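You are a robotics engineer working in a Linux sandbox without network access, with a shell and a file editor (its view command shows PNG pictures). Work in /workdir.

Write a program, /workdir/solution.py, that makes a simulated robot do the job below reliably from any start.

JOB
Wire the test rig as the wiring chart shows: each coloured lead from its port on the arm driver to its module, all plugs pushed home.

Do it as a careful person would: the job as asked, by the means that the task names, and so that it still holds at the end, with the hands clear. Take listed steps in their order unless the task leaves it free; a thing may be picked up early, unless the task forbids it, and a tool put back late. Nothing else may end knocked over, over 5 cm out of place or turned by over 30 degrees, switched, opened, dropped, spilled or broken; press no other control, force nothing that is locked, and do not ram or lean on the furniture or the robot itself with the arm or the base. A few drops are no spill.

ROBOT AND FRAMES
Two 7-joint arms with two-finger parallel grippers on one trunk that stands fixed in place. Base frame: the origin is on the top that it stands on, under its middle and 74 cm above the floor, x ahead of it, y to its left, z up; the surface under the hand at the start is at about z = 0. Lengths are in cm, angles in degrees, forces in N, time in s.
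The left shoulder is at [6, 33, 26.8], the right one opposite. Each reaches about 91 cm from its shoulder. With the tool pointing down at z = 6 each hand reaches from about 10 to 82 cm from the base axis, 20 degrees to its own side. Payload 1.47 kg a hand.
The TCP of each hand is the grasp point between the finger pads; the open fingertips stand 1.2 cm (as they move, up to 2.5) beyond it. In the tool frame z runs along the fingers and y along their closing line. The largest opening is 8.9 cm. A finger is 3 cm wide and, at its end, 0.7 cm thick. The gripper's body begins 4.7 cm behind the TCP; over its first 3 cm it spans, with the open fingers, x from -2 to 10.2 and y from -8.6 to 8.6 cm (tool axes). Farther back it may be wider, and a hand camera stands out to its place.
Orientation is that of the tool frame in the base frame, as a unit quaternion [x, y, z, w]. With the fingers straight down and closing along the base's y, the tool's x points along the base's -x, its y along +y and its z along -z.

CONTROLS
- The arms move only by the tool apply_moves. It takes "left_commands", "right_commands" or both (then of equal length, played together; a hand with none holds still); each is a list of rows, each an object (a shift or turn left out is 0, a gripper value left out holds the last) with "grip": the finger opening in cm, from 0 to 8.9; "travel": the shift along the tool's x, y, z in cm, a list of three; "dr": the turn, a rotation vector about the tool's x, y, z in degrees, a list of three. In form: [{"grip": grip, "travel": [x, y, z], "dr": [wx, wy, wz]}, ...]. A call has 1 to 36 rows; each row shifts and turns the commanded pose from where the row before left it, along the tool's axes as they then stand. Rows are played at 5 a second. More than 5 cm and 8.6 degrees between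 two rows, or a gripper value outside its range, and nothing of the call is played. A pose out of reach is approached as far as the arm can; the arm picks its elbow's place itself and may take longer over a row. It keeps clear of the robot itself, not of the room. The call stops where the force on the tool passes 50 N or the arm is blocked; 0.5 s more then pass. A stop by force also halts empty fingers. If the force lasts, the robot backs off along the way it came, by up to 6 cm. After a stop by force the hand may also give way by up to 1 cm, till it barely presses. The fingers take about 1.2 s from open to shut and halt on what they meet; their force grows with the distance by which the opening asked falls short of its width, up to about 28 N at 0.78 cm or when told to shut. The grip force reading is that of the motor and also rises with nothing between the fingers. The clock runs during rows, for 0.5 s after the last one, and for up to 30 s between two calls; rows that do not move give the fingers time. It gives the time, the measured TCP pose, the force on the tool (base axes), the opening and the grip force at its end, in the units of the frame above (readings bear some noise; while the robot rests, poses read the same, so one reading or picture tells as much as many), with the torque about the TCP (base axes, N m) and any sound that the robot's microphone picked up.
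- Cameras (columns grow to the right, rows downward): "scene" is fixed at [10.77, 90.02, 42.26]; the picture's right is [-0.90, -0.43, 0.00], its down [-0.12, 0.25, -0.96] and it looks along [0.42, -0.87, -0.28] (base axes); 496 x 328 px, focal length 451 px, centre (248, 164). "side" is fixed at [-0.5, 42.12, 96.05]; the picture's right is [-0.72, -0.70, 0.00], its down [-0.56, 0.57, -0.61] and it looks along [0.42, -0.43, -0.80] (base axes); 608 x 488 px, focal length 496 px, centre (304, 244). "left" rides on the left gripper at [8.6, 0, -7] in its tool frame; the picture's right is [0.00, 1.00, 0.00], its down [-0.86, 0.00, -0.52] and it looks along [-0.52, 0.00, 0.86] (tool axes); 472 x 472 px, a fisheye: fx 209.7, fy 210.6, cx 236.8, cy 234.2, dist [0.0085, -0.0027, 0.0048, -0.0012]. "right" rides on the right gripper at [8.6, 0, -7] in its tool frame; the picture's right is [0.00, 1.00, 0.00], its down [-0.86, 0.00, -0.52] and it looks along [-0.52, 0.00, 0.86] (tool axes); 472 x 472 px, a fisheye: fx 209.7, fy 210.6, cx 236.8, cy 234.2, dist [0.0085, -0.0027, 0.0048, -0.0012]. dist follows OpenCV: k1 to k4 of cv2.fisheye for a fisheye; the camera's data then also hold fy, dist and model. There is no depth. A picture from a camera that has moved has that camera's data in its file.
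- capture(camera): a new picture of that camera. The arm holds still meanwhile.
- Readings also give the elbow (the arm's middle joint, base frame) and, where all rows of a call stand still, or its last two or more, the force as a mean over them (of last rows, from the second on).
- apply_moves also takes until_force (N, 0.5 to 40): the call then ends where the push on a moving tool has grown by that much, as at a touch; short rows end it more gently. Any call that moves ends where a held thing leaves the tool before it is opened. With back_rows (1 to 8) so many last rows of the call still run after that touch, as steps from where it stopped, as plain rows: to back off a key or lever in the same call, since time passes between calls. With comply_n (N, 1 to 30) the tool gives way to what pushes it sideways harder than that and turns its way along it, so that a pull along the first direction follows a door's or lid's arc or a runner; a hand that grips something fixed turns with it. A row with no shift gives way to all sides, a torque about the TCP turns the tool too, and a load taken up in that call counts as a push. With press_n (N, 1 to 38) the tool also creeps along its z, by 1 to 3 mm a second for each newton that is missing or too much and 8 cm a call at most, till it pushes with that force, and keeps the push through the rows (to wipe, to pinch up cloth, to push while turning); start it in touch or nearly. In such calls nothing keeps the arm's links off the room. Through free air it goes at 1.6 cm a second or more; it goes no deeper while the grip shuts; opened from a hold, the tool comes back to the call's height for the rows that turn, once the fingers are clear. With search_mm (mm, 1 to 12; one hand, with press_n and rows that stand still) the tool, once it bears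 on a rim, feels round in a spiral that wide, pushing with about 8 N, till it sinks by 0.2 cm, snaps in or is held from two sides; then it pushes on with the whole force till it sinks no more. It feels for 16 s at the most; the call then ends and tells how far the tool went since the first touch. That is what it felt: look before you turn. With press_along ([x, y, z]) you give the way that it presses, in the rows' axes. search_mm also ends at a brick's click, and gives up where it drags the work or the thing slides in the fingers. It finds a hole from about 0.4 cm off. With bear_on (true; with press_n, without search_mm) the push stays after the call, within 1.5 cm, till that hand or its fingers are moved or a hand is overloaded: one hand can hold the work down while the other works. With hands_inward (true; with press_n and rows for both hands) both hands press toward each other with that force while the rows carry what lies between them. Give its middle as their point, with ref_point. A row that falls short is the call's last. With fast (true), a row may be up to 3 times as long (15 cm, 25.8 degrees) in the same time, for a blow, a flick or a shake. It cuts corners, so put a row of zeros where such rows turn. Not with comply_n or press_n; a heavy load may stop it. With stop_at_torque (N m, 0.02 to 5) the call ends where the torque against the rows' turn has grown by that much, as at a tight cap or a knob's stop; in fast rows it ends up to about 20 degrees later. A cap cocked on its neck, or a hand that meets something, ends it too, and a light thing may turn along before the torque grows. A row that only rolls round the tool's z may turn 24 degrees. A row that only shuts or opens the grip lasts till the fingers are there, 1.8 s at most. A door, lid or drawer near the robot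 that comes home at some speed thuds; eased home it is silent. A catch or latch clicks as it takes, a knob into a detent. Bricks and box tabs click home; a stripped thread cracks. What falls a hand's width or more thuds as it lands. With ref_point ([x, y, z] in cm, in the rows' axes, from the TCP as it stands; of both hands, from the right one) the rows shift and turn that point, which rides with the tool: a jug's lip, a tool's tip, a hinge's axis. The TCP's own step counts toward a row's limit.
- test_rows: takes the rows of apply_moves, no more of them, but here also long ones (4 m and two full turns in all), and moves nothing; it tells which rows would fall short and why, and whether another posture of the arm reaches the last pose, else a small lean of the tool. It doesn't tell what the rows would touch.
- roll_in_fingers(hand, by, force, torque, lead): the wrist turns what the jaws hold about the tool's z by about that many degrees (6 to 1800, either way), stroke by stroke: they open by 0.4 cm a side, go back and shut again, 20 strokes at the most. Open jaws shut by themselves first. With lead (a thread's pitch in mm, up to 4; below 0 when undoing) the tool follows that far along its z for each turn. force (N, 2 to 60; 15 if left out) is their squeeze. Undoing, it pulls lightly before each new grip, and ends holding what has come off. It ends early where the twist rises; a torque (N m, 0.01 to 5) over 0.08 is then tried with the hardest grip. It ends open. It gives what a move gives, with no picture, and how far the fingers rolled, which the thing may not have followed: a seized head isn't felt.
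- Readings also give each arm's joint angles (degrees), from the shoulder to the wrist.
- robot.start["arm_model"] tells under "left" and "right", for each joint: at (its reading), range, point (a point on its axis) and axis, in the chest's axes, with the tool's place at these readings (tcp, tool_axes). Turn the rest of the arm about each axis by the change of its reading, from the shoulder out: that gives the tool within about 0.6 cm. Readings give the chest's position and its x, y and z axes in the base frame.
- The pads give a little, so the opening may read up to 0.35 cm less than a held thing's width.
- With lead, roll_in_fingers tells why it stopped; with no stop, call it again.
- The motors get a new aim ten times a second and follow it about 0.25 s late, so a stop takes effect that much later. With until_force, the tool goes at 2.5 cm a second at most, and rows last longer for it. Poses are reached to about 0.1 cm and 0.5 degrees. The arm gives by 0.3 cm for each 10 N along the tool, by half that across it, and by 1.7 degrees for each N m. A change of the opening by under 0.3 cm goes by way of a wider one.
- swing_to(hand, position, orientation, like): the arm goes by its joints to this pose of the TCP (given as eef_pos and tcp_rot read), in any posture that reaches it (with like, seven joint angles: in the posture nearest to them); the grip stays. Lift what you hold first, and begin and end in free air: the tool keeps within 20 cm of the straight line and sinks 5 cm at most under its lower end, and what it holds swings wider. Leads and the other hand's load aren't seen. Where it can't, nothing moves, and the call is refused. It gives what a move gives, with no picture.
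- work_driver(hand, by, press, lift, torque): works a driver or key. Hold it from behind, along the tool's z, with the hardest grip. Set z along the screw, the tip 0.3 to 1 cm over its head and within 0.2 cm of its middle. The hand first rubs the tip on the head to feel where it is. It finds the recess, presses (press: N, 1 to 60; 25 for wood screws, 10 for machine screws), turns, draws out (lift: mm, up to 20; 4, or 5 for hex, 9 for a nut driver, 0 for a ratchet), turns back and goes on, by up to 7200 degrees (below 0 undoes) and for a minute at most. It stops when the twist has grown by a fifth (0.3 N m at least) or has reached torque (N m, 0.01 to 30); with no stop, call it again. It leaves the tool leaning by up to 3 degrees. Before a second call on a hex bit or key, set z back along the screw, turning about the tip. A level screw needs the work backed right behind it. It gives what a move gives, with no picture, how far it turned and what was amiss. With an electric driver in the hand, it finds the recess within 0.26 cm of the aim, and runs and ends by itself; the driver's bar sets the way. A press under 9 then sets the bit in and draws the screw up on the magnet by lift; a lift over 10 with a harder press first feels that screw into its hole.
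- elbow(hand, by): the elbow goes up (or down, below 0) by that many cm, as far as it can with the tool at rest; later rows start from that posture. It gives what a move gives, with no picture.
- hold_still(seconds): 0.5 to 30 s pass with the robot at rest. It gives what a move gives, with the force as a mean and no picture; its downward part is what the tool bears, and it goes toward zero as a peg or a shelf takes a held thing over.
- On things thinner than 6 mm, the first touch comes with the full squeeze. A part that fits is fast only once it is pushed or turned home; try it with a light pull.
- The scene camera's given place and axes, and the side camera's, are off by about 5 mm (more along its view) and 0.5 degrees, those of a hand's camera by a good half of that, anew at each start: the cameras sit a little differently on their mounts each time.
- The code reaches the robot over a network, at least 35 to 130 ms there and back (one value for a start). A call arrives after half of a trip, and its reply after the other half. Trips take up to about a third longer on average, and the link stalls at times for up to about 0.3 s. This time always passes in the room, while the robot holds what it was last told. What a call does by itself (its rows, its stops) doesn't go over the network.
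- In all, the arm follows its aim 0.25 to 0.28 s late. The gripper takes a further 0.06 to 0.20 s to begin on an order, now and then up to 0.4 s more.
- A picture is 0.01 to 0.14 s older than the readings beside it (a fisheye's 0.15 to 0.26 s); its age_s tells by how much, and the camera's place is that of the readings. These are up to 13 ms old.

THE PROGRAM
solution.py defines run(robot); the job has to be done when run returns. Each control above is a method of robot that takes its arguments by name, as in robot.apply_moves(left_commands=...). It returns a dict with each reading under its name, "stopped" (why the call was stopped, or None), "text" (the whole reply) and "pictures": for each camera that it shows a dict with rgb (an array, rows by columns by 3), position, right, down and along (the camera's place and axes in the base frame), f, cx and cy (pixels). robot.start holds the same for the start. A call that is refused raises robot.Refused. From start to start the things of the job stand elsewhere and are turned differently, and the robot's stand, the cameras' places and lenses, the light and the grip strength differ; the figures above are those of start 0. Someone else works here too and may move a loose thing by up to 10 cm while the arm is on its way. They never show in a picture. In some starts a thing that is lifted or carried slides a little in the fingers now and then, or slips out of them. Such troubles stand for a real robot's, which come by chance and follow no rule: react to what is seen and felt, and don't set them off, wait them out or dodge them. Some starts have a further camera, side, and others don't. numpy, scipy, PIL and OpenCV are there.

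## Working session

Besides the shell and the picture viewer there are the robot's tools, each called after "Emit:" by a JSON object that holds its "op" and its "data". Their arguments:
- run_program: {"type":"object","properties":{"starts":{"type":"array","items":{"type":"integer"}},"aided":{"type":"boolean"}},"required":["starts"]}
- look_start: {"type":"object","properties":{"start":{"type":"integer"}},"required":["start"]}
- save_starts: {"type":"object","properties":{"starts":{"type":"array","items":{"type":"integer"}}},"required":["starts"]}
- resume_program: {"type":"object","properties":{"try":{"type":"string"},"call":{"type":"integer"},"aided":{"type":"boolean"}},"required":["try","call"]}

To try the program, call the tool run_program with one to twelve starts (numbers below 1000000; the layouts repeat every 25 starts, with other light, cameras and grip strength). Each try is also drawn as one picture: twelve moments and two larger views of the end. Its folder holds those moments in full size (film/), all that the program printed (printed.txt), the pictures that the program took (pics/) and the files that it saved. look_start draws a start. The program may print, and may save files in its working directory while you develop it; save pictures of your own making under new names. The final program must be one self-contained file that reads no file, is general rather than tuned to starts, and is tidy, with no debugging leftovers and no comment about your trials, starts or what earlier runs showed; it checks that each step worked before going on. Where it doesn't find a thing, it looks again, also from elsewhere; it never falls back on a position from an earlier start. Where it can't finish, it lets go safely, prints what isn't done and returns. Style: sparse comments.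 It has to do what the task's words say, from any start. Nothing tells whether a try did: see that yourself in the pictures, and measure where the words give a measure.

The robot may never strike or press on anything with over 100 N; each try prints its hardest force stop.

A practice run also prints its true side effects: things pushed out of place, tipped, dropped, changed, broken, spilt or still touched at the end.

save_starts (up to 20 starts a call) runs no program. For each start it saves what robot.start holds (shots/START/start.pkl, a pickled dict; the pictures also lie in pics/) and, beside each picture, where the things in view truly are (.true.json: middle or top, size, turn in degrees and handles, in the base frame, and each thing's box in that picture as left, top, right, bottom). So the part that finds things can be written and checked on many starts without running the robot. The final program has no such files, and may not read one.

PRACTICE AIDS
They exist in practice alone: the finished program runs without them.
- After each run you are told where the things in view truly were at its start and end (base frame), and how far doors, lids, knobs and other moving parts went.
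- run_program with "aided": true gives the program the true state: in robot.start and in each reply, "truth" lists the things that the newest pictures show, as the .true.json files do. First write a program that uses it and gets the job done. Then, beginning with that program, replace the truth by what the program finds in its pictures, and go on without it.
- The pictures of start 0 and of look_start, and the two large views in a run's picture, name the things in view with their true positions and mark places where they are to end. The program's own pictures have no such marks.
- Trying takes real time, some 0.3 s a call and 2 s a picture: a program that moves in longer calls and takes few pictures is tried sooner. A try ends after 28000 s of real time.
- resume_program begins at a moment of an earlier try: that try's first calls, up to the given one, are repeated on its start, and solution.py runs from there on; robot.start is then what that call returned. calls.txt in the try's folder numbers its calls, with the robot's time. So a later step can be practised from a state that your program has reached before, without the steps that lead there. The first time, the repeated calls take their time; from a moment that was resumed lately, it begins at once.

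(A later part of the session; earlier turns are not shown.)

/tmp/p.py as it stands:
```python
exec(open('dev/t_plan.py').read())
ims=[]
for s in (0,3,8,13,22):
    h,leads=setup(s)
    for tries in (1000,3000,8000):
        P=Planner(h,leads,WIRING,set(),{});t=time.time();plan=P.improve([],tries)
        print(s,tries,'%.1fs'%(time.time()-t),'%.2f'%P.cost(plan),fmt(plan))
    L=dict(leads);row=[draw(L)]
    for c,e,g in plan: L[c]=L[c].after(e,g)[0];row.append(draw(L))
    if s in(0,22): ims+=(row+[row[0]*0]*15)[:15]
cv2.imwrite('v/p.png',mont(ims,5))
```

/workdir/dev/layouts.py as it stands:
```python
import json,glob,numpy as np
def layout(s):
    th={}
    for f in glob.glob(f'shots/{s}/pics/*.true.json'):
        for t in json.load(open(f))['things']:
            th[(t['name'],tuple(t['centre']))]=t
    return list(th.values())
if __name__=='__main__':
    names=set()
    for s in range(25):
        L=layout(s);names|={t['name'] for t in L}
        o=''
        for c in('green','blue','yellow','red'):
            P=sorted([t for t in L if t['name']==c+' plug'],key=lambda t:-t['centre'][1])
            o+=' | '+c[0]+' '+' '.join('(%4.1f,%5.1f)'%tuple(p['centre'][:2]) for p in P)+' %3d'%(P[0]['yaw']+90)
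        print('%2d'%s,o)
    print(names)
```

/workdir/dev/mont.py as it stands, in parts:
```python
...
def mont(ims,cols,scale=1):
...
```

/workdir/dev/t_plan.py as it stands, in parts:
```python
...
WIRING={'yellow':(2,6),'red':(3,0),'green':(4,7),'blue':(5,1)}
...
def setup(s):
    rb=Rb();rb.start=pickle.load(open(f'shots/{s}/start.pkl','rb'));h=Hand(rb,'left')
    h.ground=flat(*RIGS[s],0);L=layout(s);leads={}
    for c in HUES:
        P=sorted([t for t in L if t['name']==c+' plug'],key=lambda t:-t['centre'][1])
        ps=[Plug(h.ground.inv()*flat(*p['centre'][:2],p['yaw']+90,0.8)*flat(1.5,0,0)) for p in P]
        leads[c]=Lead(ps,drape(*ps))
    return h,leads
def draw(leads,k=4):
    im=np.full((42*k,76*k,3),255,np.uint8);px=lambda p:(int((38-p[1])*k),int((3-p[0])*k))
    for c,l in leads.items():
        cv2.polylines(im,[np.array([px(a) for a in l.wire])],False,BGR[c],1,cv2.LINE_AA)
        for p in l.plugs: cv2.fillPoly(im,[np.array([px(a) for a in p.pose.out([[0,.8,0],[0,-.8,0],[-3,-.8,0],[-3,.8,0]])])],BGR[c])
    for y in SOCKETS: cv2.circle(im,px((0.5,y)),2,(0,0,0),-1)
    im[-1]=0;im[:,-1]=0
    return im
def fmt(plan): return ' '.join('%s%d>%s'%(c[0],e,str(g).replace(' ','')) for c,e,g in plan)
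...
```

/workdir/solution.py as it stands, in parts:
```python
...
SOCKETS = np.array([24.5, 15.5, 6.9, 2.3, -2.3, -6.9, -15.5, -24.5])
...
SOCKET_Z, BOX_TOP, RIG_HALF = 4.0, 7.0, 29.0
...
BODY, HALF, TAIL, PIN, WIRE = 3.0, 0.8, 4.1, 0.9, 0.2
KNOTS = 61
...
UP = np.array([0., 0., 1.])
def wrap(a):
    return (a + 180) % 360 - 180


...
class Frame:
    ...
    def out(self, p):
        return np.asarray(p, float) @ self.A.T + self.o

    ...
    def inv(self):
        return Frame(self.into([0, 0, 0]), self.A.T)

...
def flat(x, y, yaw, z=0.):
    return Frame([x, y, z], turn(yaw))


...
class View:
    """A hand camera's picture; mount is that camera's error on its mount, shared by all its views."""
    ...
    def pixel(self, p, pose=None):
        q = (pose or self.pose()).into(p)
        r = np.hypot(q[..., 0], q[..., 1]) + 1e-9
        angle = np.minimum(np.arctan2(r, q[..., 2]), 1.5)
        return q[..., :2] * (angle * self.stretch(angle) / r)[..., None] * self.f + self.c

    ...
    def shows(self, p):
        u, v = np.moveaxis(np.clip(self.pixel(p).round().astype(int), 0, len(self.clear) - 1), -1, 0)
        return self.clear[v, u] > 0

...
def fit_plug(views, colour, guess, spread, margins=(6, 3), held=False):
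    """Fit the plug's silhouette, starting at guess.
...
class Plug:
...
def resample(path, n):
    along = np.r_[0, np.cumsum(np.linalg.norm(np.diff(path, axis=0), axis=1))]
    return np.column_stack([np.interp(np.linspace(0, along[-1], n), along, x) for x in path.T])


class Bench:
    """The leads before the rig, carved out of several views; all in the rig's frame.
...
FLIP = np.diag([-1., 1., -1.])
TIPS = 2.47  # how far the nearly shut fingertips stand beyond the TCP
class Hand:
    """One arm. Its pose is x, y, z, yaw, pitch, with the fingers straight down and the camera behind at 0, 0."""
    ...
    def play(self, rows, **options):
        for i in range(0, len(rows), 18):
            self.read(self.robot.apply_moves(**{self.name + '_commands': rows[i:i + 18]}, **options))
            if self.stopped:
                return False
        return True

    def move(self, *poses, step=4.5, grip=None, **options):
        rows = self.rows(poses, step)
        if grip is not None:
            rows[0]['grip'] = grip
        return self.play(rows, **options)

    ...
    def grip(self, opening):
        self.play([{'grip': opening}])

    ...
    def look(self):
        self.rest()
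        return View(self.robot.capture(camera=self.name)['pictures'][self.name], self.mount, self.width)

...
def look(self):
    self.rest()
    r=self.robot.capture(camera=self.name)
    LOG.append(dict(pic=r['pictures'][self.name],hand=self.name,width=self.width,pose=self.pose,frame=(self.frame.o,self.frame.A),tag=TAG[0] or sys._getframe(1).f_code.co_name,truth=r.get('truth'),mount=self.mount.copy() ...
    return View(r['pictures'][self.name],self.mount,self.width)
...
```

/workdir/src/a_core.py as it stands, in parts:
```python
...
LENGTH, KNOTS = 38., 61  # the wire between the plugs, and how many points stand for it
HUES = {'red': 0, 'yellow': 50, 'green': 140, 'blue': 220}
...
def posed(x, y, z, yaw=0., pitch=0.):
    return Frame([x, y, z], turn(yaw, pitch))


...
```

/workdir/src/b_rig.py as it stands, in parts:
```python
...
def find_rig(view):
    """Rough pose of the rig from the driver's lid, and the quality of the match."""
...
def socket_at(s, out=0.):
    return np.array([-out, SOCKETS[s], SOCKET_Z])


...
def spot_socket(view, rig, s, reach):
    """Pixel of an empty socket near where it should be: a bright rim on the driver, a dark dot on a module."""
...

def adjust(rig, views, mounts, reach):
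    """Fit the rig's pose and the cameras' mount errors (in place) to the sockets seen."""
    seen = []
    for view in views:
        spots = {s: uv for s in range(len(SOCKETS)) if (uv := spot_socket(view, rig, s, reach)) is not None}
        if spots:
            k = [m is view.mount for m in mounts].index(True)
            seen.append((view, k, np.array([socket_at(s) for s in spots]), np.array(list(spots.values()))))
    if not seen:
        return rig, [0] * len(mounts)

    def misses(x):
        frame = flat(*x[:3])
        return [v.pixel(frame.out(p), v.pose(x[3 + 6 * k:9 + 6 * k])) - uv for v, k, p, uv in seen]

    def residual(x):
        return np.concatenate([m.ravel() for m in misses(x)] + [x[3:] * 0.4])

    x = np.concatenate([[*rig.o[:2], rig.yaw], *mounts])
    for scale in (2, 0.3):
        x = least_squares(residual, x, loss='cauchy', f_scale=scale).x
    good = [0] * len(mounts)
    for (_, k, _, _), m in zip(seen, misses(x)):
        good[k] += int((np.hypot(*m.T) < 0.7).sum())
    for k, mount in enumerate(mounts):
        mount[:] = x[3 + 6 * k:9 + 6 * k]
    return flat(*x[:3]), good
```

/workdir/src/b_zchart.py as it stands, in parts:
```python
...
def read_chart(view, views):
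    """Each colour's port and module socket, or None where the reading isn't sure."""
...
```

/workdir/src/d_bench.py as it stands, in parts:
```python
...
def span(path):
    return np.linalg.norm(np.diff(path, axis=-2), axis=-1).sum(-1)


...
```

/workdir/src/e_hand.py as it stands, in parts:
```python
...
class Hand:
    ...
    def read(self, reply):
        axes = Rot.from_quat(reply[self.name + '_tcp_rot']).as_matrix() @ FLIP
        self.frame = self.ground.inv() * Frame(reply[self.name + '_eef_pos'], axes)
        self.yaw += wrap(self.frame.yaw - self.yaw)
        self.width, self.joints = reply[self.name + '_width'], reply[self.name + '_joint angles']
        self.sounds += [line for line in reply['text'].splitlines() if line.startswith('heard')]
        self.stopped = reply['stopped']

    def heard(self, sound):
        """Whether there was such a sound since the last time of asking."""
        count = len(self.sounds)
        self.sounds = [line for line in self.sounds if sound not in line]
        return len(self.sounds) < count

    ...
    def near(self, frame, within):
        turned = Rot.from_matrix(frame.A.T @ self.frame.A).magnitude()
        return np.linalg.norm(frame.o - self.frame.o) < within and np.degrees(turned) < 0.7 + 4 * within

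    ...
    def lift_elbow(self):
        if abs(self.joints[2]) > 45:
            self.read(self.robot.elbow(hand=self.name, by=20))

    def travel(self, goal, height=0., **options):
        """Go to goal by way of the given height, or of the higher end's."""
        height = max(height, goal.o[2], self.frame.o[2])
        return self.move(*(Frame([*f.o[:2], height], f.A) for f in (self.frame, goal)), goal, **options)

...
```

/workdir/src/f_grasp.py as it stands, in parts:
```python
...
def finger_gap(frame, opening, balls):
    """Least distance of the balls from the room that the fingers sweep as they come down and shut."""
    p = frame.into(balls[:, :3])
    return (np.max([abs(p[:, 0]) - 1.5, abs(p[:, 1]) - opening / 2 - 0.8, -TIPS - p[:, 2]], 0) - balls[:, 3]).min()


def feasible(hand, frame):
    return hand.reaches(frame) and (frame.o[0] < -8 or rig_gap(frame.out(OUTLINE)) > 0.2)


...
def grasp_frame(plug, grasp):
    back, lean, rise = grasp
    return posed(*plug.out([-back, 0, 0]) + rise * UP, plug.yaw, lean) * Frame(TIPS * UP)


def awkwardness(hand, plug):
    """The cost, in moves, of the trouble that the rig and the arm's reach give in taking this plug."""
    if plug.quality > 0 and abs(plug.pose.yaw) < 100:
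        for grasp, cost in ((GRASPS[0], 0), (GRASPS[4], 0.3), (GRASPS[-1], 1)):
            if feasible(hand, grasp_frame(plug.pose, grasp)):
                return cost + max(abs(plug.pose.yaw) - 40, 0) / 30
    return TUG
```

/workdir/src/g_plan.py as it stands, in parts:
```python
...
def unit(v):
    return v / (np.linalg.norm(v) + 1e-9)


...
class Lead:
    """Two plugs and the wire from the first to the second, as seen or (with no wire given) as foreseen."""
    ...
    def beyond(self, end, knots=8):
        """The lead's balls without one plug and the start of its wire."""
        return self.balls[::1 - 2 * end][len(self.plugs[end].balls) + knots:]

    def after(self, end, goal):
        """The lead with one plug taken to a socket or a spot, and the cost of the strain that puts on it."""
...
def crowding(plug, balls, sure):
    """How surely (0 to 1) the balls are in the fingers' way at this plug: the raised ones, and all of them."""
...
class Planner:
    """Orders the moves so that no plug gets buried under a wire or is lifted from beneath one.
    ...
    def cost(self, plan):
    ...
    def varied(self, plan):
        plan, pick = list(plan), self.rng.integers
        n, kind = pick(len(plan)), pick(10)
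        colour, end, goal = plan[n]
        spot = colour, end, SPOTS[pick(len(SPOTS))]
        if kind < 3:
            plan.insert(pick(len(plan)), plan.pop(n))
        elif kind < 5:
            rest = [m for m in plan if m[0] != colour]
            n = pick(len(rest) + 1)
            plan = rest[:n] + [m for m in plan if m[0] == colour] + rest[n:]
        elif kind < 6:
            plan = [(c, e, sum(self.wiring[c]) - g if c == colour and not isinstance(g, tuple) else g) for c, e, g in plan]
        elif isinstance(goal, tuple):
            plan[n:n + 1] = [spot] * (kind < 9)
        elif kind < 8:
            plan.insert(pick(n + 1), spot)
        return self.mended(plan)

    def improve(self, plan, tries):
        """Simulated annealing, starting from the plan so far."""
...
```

```bash
cd /workdir; sed -i 's/plan\[n:n + 1\] = \[spot\] \* (kind < 9)/plan[n:n + 1] = [spot] if kind < 9 else []/' src/g_plan.py; python3 /tmp/p.py
```

```text
0 1000 2.3s 20.02 y1>6 y0>2 b1>5 g0>4 r0>3 r1>0 g1>(-9,15.5) g1>7 b0>1
0 3000 6.5s 18.41 b0>(-15,7) y1>6 y0>2 b1>5 g0>4 g1>(-15,-15.5) r0>3 r1>0 g1>7 b0>1
0 8000 12.2s 16.75 y1>6 g1>(-9,29) b0>1 y0>2 b1>5 g0>4 r0>3 r1>0 g1>7
3 1000 2.3s 17.43 r0>(-15,-11) y0>2 y1>6 g0>4 g1>(-15,-20) b1>5 b0>1 r0>3 r1>0 g1>7
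3 3000 6.6s 15.72 y0>2 g1>4 g0>(-15,-15.5) b1>5 b0>1 r0>3 r1>0 g0>7 y1>6
3 8000 14.4s 16.05 y0>2 r1>(-15,-29) r0>(-15,-24.5) y1>6 g1>4 g0>7 b1>5 b0>1 r1>3 r0>0
8 1000 2.1s 21.73 r0>(-9,-29) y1>6 y0>2 g0>7 g1>4 b1>5 b0>1 r0>3 r1>0
8 3000 6.2s 19.80 g1>(-15,7) y1>6 y0>2 r0>3 g1>4 g0>7 b1>5 b0>1 r1>0
8 8000 13.7s 19.80 y1>6 g1>(-15,7) y0>2 r0>3 g1>4 g0>7 b1>5 b0>1 r1>0
13 1000 1.9s 24.61 b1>1 r0>3 g1>(-9,-24.5) g0>(-15,-15.5) r1>0 y0>2 y1>6 g0>4 g1>7 b0>5
13 3000 5.6s 24.78 y0>2 r0>3 y1>6 g0>4 g1>7 b1>5 b0>1 r1>(-5,-20) r1>0
13 8000 14.5s 19.60 y0>(-5,-29) g1>(-15,29) y1>6 b1>5 b0>1 y0>2 g0>4 r0>3 r1>0 g1>7
22 1000 2.2s 17.12 b0>1 r0>(-15,-15.5) y0>2 g0>(-15,24.5) y1>6 b1>5 g1>4 r0>3 r1>0 g0>7
22 3000 5.4s 19.51 r0>(-15,-15.5) b0>1 y0>2 y1>6 b1>5 g0>4 r0>3 r1>0 g1>(-5,20) g1>7
22 8000 13.4s 17.22 b0>1 r0>(-15,-15.5) y1>6 b1>5 r1>(-5,11) y0>2 r0>3 g0>4 g1>7 r1>0
```

```bash
cd /workdir; cat >> dev/t_plan.py <<'E'
def parse(t):
    C={c[0]:c for c in HUES};return [(C[m[0]],int(m[1]),eval(m[3:])) for m in t.split()]
def strip(P,plan):
    L=dict(P.leads);row=[draw(L)];last=0
    for n,(c,e,g) in enumerate(plan):
        L[c]=L[c].after(e,g)[0];im=draw(L);k=P.cost(plan[:n+1]);cv2.putText(im,'%s %.1f'%(fmt([(c,e,g)]),k-last),(5,160),0,0.45,(0,0,0));last=k;row.append(im)
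    return row
E
cat > /tmp/p.py <<'E'
exec(open('dev/t_plan.py').read())
ims=[]
h,leads=setup(0);P=Planner(h,leads,WIRING,set(),{})
for t in ['y1>6 y0>(-9,-7) b0>1 b1>5 y0>2 g1>4 g0>(-9,-11) r0>3 r1>0 g0>7','y1>6 g1>(-9,29) b0>1 y0>2 b1>5 g0>4 r0>3 r1>0 g1>7']:
    plan=parse(t);print(P.cost(plan));row=strip(P,plan);ims+=(row+[row[0]*0]*12)[:12]
cv2.imwrite('v/p.png',mont(ims,4))
E
python3 /tmp/p.py
```

```text
24.32840698273625
16.751039330921866
```

View /workdir/v/p.png

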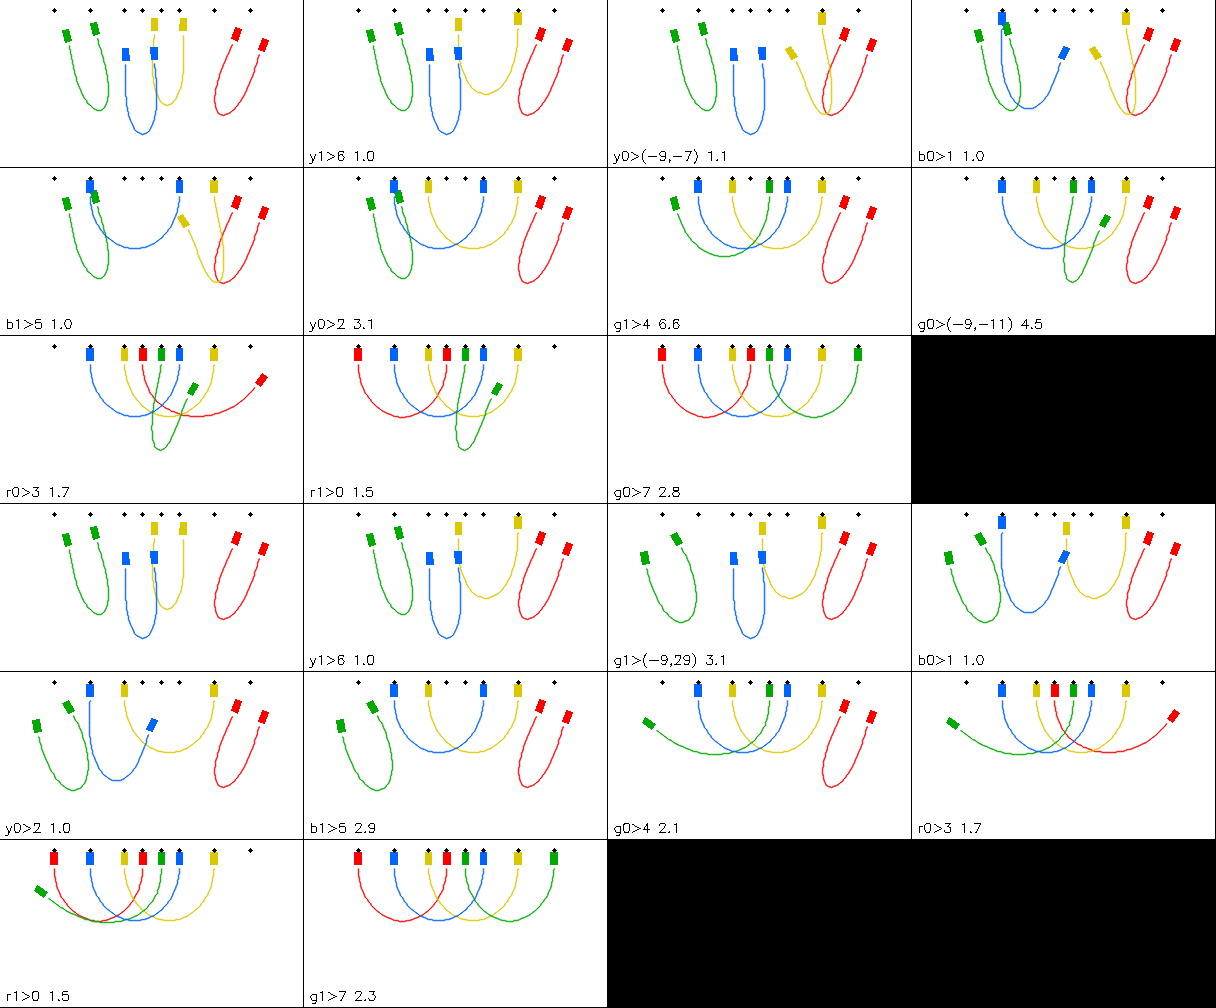

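```bash
cd /workdir; cat > src/h_job.py <<'E'


# Hand poses (x, y, z, yaw, pitch) to look from: first in the base frame for the left hand, then in the rig's frame.
SEARCH = [(38, 12, 27), (38, 2, 27), (44, 20, 27), (33, -10, 27), (32, 14, 30), (50, 5, 30), (42, -18, 27)]
SOCKET_VIEWS = [(-2.5, 20, 13, 10, 25), (-7, 8, 10, 40, 0), (-7, -4, 10, -30, 0), (-2.5, -20, 13, 0, 25)]
CHART_VIEWS = [(1, -10, 25, 0, 60), (1, 0, 25, 0, 60), (-3, -16, 24, -5, 65), (3, 6, 28, 10, 55)]
BENCH_VIEWS = [(-13, -20, 17, 38, 9), (5, -6, 16, -10, -22), (-14, 3, 16, -5, -5), (2, 31, 16, 35, -30)]
MORE_VIEWS = [(-11, 22, 16, 15, -10), (0, 10, 16, 20, -20), (-2, -20, 16, 0, -20)]
OVER, CARRY = 15., 8.5  # heights of the empty hand's way and of a carried plug's
MOVES = 45


class Stuck(Exception):
    pass


def mirrored(hand, x, y, z, yaw=0., pitch=0.):
    return posed(x, y * hand.side, z, yaw * hand.side, pitch)


def look_from(hand, frame):
    hand.travel(frame, grip=WIDE)
    hand.lift_elbow()
    return hand.look()


def withdraw(hand):
    hand.travel(hand.ground.inv() * mirrored(hand, 36, 46, 32, 15))


def locate_rig(hand):
    """The rig's rough pose in the base frame, once two views agree on it."""
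    found = []
    for pose in SEARCH:
        rig, score = find_rig(look_from(hand, mirrored(hand, *pose)))
        if score > 0.45:
            if any(np.linalg.norm(rig.o - other.o) < 2 and abs(rig.yaw - other.yaw) < 4 for other in found):
                return rig
            found.append(rig)
    raise Stuck('the rig was not found')


def set_up(robot):
    """Find the rig and give the hand on its side, calibrated on the sockets, with the views taken for that."""
    hand, idle = Hand(robot, 'left'), Hand(robot, 'right')
    withdraw(idle)
    rig = locate_rig(hand)
    if rig.o[1] < -2:
        withdraw(hand)
        hand = idle
    views = []
    for shift in (0, 2, -2):
        views += [look_from(hand, rig * (mirrored(hand, *pose) + [-abs(shift) / 2, shift, 0])) for pose in SOCKET_VIEWS]
        for reach in (1.4, 0.6, 0.3):
            rig, agreeing = adjust(rig, views, hand.mount, reach)
        if agreeing >= 10:
            hand.ground, hand.frame = rig, rig.inv() * hand.frame
            for view in views:
                view.given = rig.inv() * view.given
            return hand, views
    raise Stuck('the sockets were not found')


def read_wiring(hand, views):
    for pose in CHART_VIEWS:
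        hand.travel(hand.frame, OVER + 3)
        chart = look_from(hand, mirrored(hand, *pose))
        if wiring := read_chart(chart, views):
            return wiring
        views = views + [look_from(hand, posed(-1, y + pose[1] / 4, 14, 0, 30)) for y in (20, -20)]
    raise Stuck('the chart could not be read')


def guessed_plug(wire):
    """Stands in for a plug that can't be made out at the start of this wire."""
    ahead = unit((wire[0] - wire[4]) * [1, 1, 0])
    return Plug(flat(*(wire[0] + TAIL * ahead)[:2], np.degrees(np.arctan2(ahead[1], ahead[0])), HALF), None, 0.)


def as_lead(plugs, wire, before):
    """A lead from what was seen of it, with its ends in the same order as before."""
    if len(plugs) == 1 and span(wire) > LENGTH:
        wire = resample(wire[:round(KNOTS * LENGTH / span(wire))])
    whole = len(plugs) < 2 or abs(span(wire) - LENGTH) < 5
    plugs = plugs + [guessed_plug(wire), guessed_plug(wire[::-1])][len(plugs):]

    def shift(plugs):
        return sum(np.linalg.norm(a.middle - b.middle) for a, b in zip(plugs, before.plugs))
    if before and shift(plugs[::-1]) < shift(plugs):
        plugs, wire = plugs[::-1], wire[::-1]
    return Lead(plugs, wire if whole else None)


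class Job:
    def __init__(self, hand, wiring):
        self.hand, self.wiring = hand, wiring
        self.leads, self.plan, self.failures = {}, [], {}
        self.seated = {}  # the colour in each socket where a plug was felt to go home
        self.held = None  # the plug's pose in the hand

    def survey(self):
        hand, views = self.hand, []
        for poses in (BENCH_VIEWS, MORE_VIEWS):
            frames = [mirrored(hand, *pose) for pose in poses]
            frames.sort(key=lambda f: f.o[1], reverse=bool(hand.frame.o[1] > 0))
            views += [look_from(hand, frame) for frame in frames]
            bench = Bench(views, self.seated)
            if bench.complete:
                break
        self.leads = {c: as_lead(bench.plugs[c], bench.wires[c], self.leads.get(c)) for c in HUES
                      if bench.wires[c] is not None}
        inserted = {p.socket: c for c in HUES for p in bench.plugs[c] if p.socket is not None and p.pose.o[0] > -0.45}
        self.seated = {} if hand.heard('pop') else {s: c for s, c in self.seated.items() if inserted.get(s) == c}

    def undone(self):
        return [c for c, sockets in self.wiring.items() if any(self.seated.get(s) != c for s in sockets)]

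    def work(self):
        for _ in range(MOVES):
            self.survey()
            if not self.undone():
                return
            planner = Planner(self.hand, self.leads, self.wiring, self.seated, self.failures)
            self.plan = planner.improve(self.plan, 2500 if self.plan else 8000)
            if self.plan:
                colour, end, goal = self.plan[0]
                snag = planner.cost(self.plan[:1]) > 1.6
                if self.carry_out(colour, end, goal, snag):
                    self.plan.pop(0)
                    self.failures.pop((colour, end), None)
                else:
                    self.failures[colour, end] = self.failures.get((colour, end), 0) + 1

    def obstacles(self, colour, end, knots=8):
        return np.concatenate([lead.beyond(end, knots) if c == colour else lead.balls for c, lead in self.leads.items()])

    def carry_out(self, colour, end, goal, snag):
        hand, lead = self.hand, self.leads[colour]
        plug, moved = lead.plugs[end], lead.after(end, goal)[0]
        target, failures = moved.plugs[end].pose, self.failures.get((colour, end), 0)
        if plug.socket == goal:
            return self.push_home(colour, plug)
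        grasp = self.choose_grasp(plug, target, self.obstacles(colour, end))
        if plug.socket is None and (grasp is None or failures % 3 == 2):
            self.tug(colour, end)
            return False
        if not self.pick(colour, plug, grasp or GRASPS[0]):
            return False
        guard = {'until_force': 5} if snag and not failures else {}
        if isinstance(goal, tuple):
            done = self.carry(target + UP, **guard)
        else:
            done = self.carry(target + [-2.5, 0, 0], **guard) and self.insert(colour, goal)
        self.put_down()
        if done:
            self.leads[colour] = moved
        return done

    def choose_grasp(self, plug, target, balls):
        """The first grasp that has room; one that also works at the target if there is any."""
        if not plug.quality or abs(plug.pose.yaw) > 100:
            return None
        frames = {grasp: grasp_frame(plug.pose, grasp) for grasp in GRASPS}
        free = [g for g, f in frames.items() if feasible(self.hand, f) and finger_gap(f, JAWS, balls) > 0]
        return min(free, key=lambda g: not feasible(self.hand, target * plug.pose.inv() * frames[g]), default=None)

    def take(self, colour, pose, grasp):
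        """Come down on a plug, with a last look on the way, and shut the fingers on it."""
        hand, frame = self.hand, grasp_frame(pose, grasp)
        if not hand.travel(frame * Frame(5.5 * UP), OVER - 3, grip=3.2):
            return False
        seen, overlap = fit_plug([hand.look()], colour, pose, (0.3, 0.3, 0, 5, 0, 0))
        if not overlap or overlap[0] < 0.7 or np.linalg.norm(seen.o - pose.o) > 1:
            return False
        frame = grasp_frame(seen, grasp)
        hand.move(frame * Frame(2.2 * UP), grip=JAWS, within=0.15)
        hand.move(frame, step=0.5, until_force=4)
        if hand.near(frame, 0.4):
            hand.grip(0)
            if abs(hand.width - 2 * HALF) < 0.25:
                held = hand.frame.inv() * seen
                self.held = posed(held.o[0], 0, held.o[2], 0, held.pitch)
                return True
        self.let_go()
        return False

    def pick(self, colour, plug, grasp):
        pose = plug.pose
        if plug.middle[2] < 1.02 and abs(pose.pitch) < 4:
            pose = flat(*pose.o[:2], pose.yaw, HALF)
        if not self.take(colour, posed(*pose.o, pose.yaw, pose.pitch), grasp):
            return False
        if plug.socket is not None:
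            self.hand.move(self.hand.frame + [-2.5, 0, 0], step=0.5)
        return True

    def holding(self):
        if self.hand.width < 1.2:
            self.held = None
        return self.held is not None

    def holding_at(self, pose):
        """The hand's frame that puts the held plug at this pose."""
        return pose * self.held.inv()

    def carry(self, target, **guard):
        hand = self.hand
        start = hand.frame * self.held
        way = [Frame([min(p.o[0], x), p.o[1], CARRY], p.A) for p, x in ((start, -1.5), (target, -5))] + [target]
        return hand.move(*map(self.holding_at, way), step=3.5, **guard) and self.holding()

    def check_hold(self, colour):
        """See how the plug sits in the fingers, and tell whether it can go into a socket like that."""
        hand = self.hand
        views, expected = [hand.look()], hand.frame * self.held
        pose, overlap = fit_plug(views, colour, expected, (0.3, 0, 0, 0, 0, 0), held=True)
        slid, better = fit_plug(views, colour, expected, (0.4, 0, 0.3, 0, 8, 0), (12, 6, 3), held=True)
        if not self.holding() or not better or better[0] < 0.75:
            return False
        self.held = hand.frame.inv() * (slid if not overlap or better[0] > overlap[0] + 0.035 else pose)
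        return True

    def press(self, force, **search):
        along = FLIP @ self.hand.frame.A.T @ [1, 0, 0]
        self.hand.heard('snap')
        self.hand.play([{'grip': 0}] * 4, press_n=force, press_along=along.tolist(), **search)
        return self.hand.heard('snap')

    def insert(self, colour, socket):
        hand, home = self.hand, Frame(socket_at(socket))
        for force, search in ((18, 4), (22, 6), (28, 8)):
            if not self.check_hold(colour) or not feasible(hand, self.holding_at(home)):
                break
            if not hand.move(self.holding_at(home + [-1.3, 0, 0]), within=0.06) or not self.holding():
                break
            snapped = self.press(force, search_mm=search)
            if not self.holding():
                break
            if snapped or (hand.frame * self.held).o[0] > -0.15:
                if snapped:
                    self.seated[socket] = colour
                self.let_go()
                return True
            hand.move(hand.frame + [-2, 0, 0], step=1)
        return False

    def push_home(self, colour, plug):
        """Press a plug that sits in its socket, but isn't known to be home."""
        if not self.take(colour, plug.pose, GRASPS[1]):
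            return False
        done = self.press(20) or self.holding() and (self.hand.frame * self.held).o[0] > -0.2
        if done:
            self.seated[plug.socket] = colour
        self.let_go()
        return done

    def put_down(self):
        """Lay a plug that is still held on the table, clear of the rig, and leave."""
        hand = self.hand
        if self.holding():
            pose = hand.frame * self.held
            spot = flat(min(pose.o[0], -5), pose.o[1], pose.yaw, HALF + 0.05)
            if pose.o[2] > 2.5:
                hand.move(self.holding_at(Frame([*spot.o[:2], pose.o[2]], pose.A)))
            if self.holding():
                hand.move(self.holding_at(spot), step=0.6, until_force=3)
            self.let_go()
        hand.travel(hand.frame, 0)

    def let_go(self, opening=2.6):
        self.held = None
        self.hand.grip(opening)
        self.hand.move(self.hand.frame + 6 * UP)

    def tug(self, colour, end):
        """Pull a plug that the fingers can't get at to a free place, by its wire."""
        hand, lead = self.hand, self.leads[colour]
        plug, other, wire = lead.plugs[end], lead.plugs[1 - end], lead.wire[::1 - 2 * end]
        around, options = self.obstacles(colour, end, 30), []
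        for k, flip in itertools.product(range(4, 24), (0, 180)):
            ahead = wire[k - 2] - wire[k + 2]
            yaw = wrap(np.degrees(np.arctan2(ahead[1], ahead[0])) + flip)
            frame = posed(*wire[k, :2], TIPS + max(wire[k, 2] - 0.7, 0), yaw)
            if feasible(hand, frame):
                options.append((k * 0.08 + 3 * max(0.3 - finger_gap(frame, PINCH, around), 0) + np.random.rand() * 0.2, frame))
        if not options:
            return
        frame = min(options, key=lambda option: option[0])[1]
        hold = frame.inv() * plug.pose

        def cost(to):
            there = Plug(to * hold)
            midway = Frame((frame.o + to.o) / 2 + UP, to.A)
            return (awkwardness(hand, there) + TUG * crowding(there, around, False)[0] + 9 * (not feasible(hand, to))
                    + 2 * max(-finger_gap(midway, 0.4, around), 0) + abs(there.pose.yaw) / 60
                    + 0.1 * abs(np.linalg.norm(to.o - frame.o) - 4) + max(there.pose.o[0] + 3.5, 0)
                    + max(np.linalg.norm(there.middle - other.middle) - 29, 0) + max(abs(there.middle[1]) - RIG_HALF, 0))
        turns = (0, np.clip(-plug.pose.yaw, -60, 60))
        to = min((posed(*frame.o + [dx, dy, 0], frame.yaw + by) for dx in range(-10, 7, 2) for dy in range(-10, 11, 2)
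                  for by in turns), key=cost)
        if hand.travel(frame + 2 * UP, OVER - 3, grip=PINCH, within=0.2):
            hand.move(frame + -0.15 * UP, step=0.3, until_force=3)
            hand.move(hand.frame + 0.08 * UP)
            hand.grip(0)
            if hand.width > 0.2:
                hand.move(hand.frame + UP)
                hand.move(to + UP, step=1, until_force=5)
                hand.move(hand.frame + -0.7 * UP, until_force=3)
        self.let_go(PINCH)


def run(robot):
    job = None
    try:
        hand, views = set_up(robot)
        job = Job(hand, read_wiring(hand, views))
        job.work()
    except (Stuck, robot.Refused) as error:
        print('Stopped:', error)
    if job is None:
        print('Not done: no lead is plugged in.')
        return
    job.put_down()
    job.hand.travel(mirrored(job.hand, -12, 8, 26), grip=WIDE)
    print(f'Not done: {", ".join(job.undone())}.' if job.undone() else 'All leads are plugged in as the chart shows.')
E
python3 - <<'E'
s=open('/workdir/src/b_rig.py').read()
i=s.index('def adjust')
s=s[:i]+'''def adjust(rig, views, mount, reach):
    """Fit the rig's pose and the camera's mount error (in place) to the sockets seen; also counts those that agree."""
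    seen = [(view, socket_at(s), uv) for view in views for s in range(len(SOCKETS))
            if (uv := spot_socket(view, rig, s, reach)) is not None]
    if len(seen) < 4:
        return rig, 0

    def misses(x):
        return np.array([view.pixel(flat(*x[:3]).out(p), view.pose(x[3:])) - uv for view, p, uv in seen])

    x = np.r_[rig.o[:2], rig.yaw, mount]
    for scale in (2, 0.3):
        x = least_squares(lambda x: np.r_[misses(x).ravel(), x[3:] * 0.4], x, loss='cauchy', f_scale=scale).x
    mount[:] = x[3:]
    return flat(*x[:3]), (np.hypot(*misses(x).T) < 0.7).sum()
'''
open('/workdir/src/b_rig.py','w').write(s)
E
cat > dev/hook.py <<'E'


import pickle,time,sys,traceback
np.set_printoptions(precision=2,suppress=True,linewidth=200)
LOG=[];T0=time.time();CLOCK=[0];SURV=[]
def say(*a): print('%4.0f/%5.1f'%(time.time()-T0,CLOCK[0]),*a)
def fp(f): return '(%.2f %.2f %.2f y%.0f p%.1f)'%(*f.o,f.yaw,f.pitch)
def _look(self):
    self.read(self.robot.hold_still(seconds=0.5))
    r=self.robot.capture(camera=self.name)
    tags=[f.name for f in traceback.extract_stack()[-5:-1]]
    LOG.append(dict(pic=r['pictures'][self.name],width=self.width,frame=(self.frame.o,self.frame.A),ground=(self.ground.o,self.ground.A),tags=tags,truth=r.get('truth'),mount=self.mount.copy(),clock=CLOCK[0]))
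    v=View(r['pictures'][self.name],self.mount,self.width,self.ground);v.n=len(LOG)-1
    return v
Hand.look=_look
_read=Hand.read
def read(self,reply):
    _read(self,reply);CLOCK[0]=reply['clock']
    ex=[l for l in reply['text'].splitlines() if not l.startswith(('left_','right_','clock','chest','left joints','right joints','stops so far','picture','arm_model')) and l.strip()]
    ex=[e.replace('the commanded pose','cp').replace('the force on the tool changed by as much as was asked','FORCE')[:130] for e in ex if not(e.endswith('as far as the arm can: row 1') and sys._getframe(1).f_code.co_name=='lift_elbow')]
    if ex and CLOCK[0]>0: say('      #',self.name,ex,fp(self.frame),np.round(self.joints),reply[self.name+'_contact_force'],self.width)
Hand.read=read
def trace(owner,name,fmt=lambda r,*a,**k:repr(r)):
    g=globals() if owner is None else None
    f=g[name] if g else getattr(owner,name)
    def w(*a,**k):
        r=f(*a,**k)
        t=fmt(r,*a,**k)
        if t: say(name,t)
        return r
    if g: g[name]=w
    else: setattr(owner,name,w)
def fmtplan(plan): return ' '.join('%s%d>%s'%(c[0],e,str(g).replace(' ','')) for c,e,g in plan)
trace(None,'find_rig',lambda r,*a:fp(r[0])+' %.2f'%r[1])
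trace(None,'adjust',lambda r,*a:fp(r[0])+' %d %s'%(r[1],a[2]) if a[3]<0.5 else '')
trace(None,'read_chart')
def _fit(r,views,colour,guess,spread,*a,**k):
    if sys._getframe(2).f_code.co_name in('take','check_hold'): return '  #%d %s d=%s'%(views[0].n,fp(r[0]),fp(guess.inv()*r[0]))+str(np.array(r[1]))
trace(None,'fit_plug',_fit)
def _bench(r,b,views,seated):
    SURV.append(([v.n for v in views],dict(seated)))
    return 'S%d %s'%(len(SURV)-1,b.complete)+''.join('\n        %-6s'%c+' | '.join('%s %s q%.2f'%(p.socket,fp(p.pose),p.quality) for p in b.plugs[c])+(' L=%.1f'%span(b.wires[c]) if b.wires[c] is not None else '') for c in HUES)
trace(Bench,'__init__',_bench)
trace(Planner,'improve',lambda r,s,*a:'%.1f (%.1f) %s'%(s.cost(r),s.cost(r[:1]),fmtplan(r)))
trace(Job,'choose_grasp')
for n in('take','carry','check_hold','press','insert','push_home','tug'):
    trace(Job,n,lambda r,s,*a,**k:'%s hand %s w=%.2f %s'%(r,fp(s.hand.frame),s.hand.width,'plug '+fp(s.hand.frame*s.held) if s.held else ''))
trace(Job,'carry_out',lambda r,s,*a:'===== %s %s'%(a,r))
trace(Hand,'move',lambda r,s,*a,**k:'' if r or s.stopped else 'SHORT want %s got %s %s'%(fp(a[-1]),fp(s.frame),np.round(s.joints)))
_run=run
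def run(robot):
    try: _run(robot)
    except Exception: traceback.print_exc(file=sys.stdout)
    finally: pickle.dump(dict(log=LOG,surveys=SURV),open('log.pkl','wb'))
E
cat > mk.sh <<'E'
#!/bin/bash
cd /workdir
if [ "$1" = final ]; then cat src/[a-y]_*.py > solution.py; else cat src/[a-y]_*.py dev/hook.py > solution.py; fi
python3 -c "exec(open('solution.py').read())" && wc -l solution.py
E
chmod +x mk.sh; ./mk.sh
```

```text
1266 solution.py
```

```bash
cd /workdir; sed -i 's/mirrored(hand, 36, 46, 32, 15)/mirrored(hand, 36, 46, 32, 30)/' src/h_job.py; ./mk.sh
```

```text
1266 solution.py
```

Emit:
{"op": "run_program", "data": {"starts": [3], "aided": true}}

```text
start 3: the program ran to its end; ended at 2405 s after 1698 calls; force stops 0; side effects: none; picture: runs/011_start3/film.png
truly, at the start (base frame, cm): yellow lead middle [30.2, 8.1, 0.3]; yellow plug middle [42.4, 8.9, 0.8], turned -103.0 degrees; yellow plug middle [40.7, 1.9, 0.8], turned -103.0 degrees; red lead middle [29.3, -5.5, 0.3]; red plug middle [41.2, -2.9, 0.8], turned -95.0 degrees; red plug middle [40.6, -10.1, 0.8], turned -95.0 degrees; green lead middle [23.3, 30.1, 0.3]; green plug middle [34.3, 35.5, 0.8], turned -81.0 degrees; green plug middle [35.4, 28.4, 0.8], turned -81.0 degrees; blue lead middle [33.0, 25.5, 0.3]; blue plug middle [45.2, 29.6, 0.8], turned -116.0 degrees; blue plug middle [42.0, 23.1, 0.8], turned -116.0 degrees; folded red t-shirt middle [29.0, 58.8, 3.1], turned -89.0 degrees; rubber pad middle [35.0, -25.8, 1.4], turned -90.0 degrees; folded red t-shirt middle [29.3, 59.2, 1.0], turned -91.0 degrees; clamp plate middle [43.0, -32.0, 2.3], turned -90.0 degrees
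truly, at the end (base frame, cm): yellow lead middle [35.8, 8.5, 2.0]; yellow plug middle [45.9, 18.9, 4.0], turned -90.0 degrees; yellow plug middle [45.9, -3.5, 4.1], turned -91.0 degrees; red lead middle [38.5, 24.8, 3.1]; red plug middle [45.9, 36.5, 4.0], turned 91.0 degrees; red plug middle [45.9, 14.3, 4.0], turned -91.0 degrees; green lead middle [34.7, 17.2, 1.8]; green plug middle [31.4, 10.7, 1.4], turned 159.0 degrees; green plug middle [45.9, 9.8, 4.0], turned -92.0 degrees; blue lead middle [36.9, 14.1, 2.0]; blue plug middle [45.9, 27.5, 4.1], turned -90.0 degrees; blue plug middle [46.0, 5.1, 4.0], turned -90.0 degrees; relay middle [35.0, -39.0, 2.4], turned -90.0 degrees; vacuum pump middle [35.0, -32.8, 3.8], turned -90.0 degrees; thumb nut middle [26.7, -38.2, 1.5], turned -90.0 degrees; pump chassis middle [31.0, -57.0, 4.1], turned -90.0 degrees
(0.08 15.50 4.00 y0 p0.0) q0.89 | 5 (0.10 -6.90 4.00 y0 p0.0) q0.88 L=39.6
2403/2376.1       # left ['left hand out of reach, approached as far as the arm can: row 8 (row 8: joint 1 at its end (1 is at the shoulder); short by 0.3 cm'] (-2.23 -19.78 16.96 y1 p-19.3) [ 175.  -69.  -93.   77.  -50.   97. -105.] [1.3, 0.0, 0.9] 8.86
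2404/2377.8       # left ['left hand out of reach, approached as far as the arm can: row 1 (row 1: joint 1 at its end (1 is at the shoulder); short by 0.9 cm'] (-2.23 -19.76 16.85 y2 p-19.2) [ 175.  -70.  -92.   77.  -51.   98. -105.] [-0.5, 0.4, 0.3] 8.86
2406/2379.5       # left ['left hand out of reach, approached as far as the arm can: row 1 (row 1: joint 1 at its end (1 is at the shoulder); short by 0.8 cm'] (-2.15 -19.67 16.71 y2 p-19.2) [ 175.  -69.  -94.   77.  -50.   96. -105.] [-0.5, 0.4, 0.4] 8.86
2406/2379.5 move SHORT want (-2.00 -20.00 16.00 y0 p-20.0) got (-2.15 -19.67 16.71 y2 p-19.2) [ 175.  -69.  -94.   77.  -50.   96. -105.]
2420/2390.9 __init__ S86 False
        red   0 (0.03 24.50 4.00 y0 p0.0) q0.89 | 3 (0.06 2.30 4.00 y0 p0.0) q0.88 L=27.1
        yellow2 (0.07 6.90 4.00 y0 p0.0) q0.90 | 6 (0.04 -15.50 4.00 y0 p0.0) q0.90 L=38.4
        green 4 (0.06 -2.30 4.00 y0 p0.0) q0.84 | None (-16.51 -2.76 1.18 y-110 p-8.7) q0.89 L=13.4
        blue  5 (0.11 -6.90 4.00 y0 p0.0) q0.88 | 1 (0.07 15.50 4.00 y0 p0.0) q0.86 L=38.0
2421/2390.9 improve 33.6 (33.6) g0>7
2421/2390.9 choose_grasp None
2424/2396.3       # left ['left hand out of reach, approached as far as the arm can: row 3 (row 3: joint 1, 3, 7 at its end (1 is at the shoulder); short by '] (-11.70 19.80 16.03 y5 p-8.9) [ 175.   22. -174.  149.    4.   62. -176.] [-0.2, -0.6, -0.6] 1.81
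2425/2398.0       # left ['left hand out of reach, approached as far as the arm can: row 1 (row 1: joint 1, 3, 7 at its end (1 is at the shoulder); short by '] (-11.68 19.65 16.00 y5 p-9.1) [ 175.   22. -174.  149.    4.   62. -176.] [0.3, -1.1, -0.7] 1.81
2426/2399.7       # left ['left hand out of reach, approached as far as the arm can: row 1 (row 1: joint 1, 7 at its end (1 is at the shoulder); short by 1.7'] (-11.72 19.49 15.91 y5 p-8.6) [ 175.   22. -173.  149.    4.   62. -176.] [0.2, -0.8, 1.0] 1.81
2426/2399.7 move SHORT want (-16.27 5.19 5.13 y-63 p0.0) got (-11.72 19.49 15.91 y5 p-8.6) [ 175.   22. -173.  149.    4.   62. -176.]
2427/2401.6 tug None hand (-11.68 19.49 21.97 y5 p-8.5) w=1.81 
2427/2401.6 carry_out ===== ('green', 0, 7, np.True_) False
Not done: green.
```

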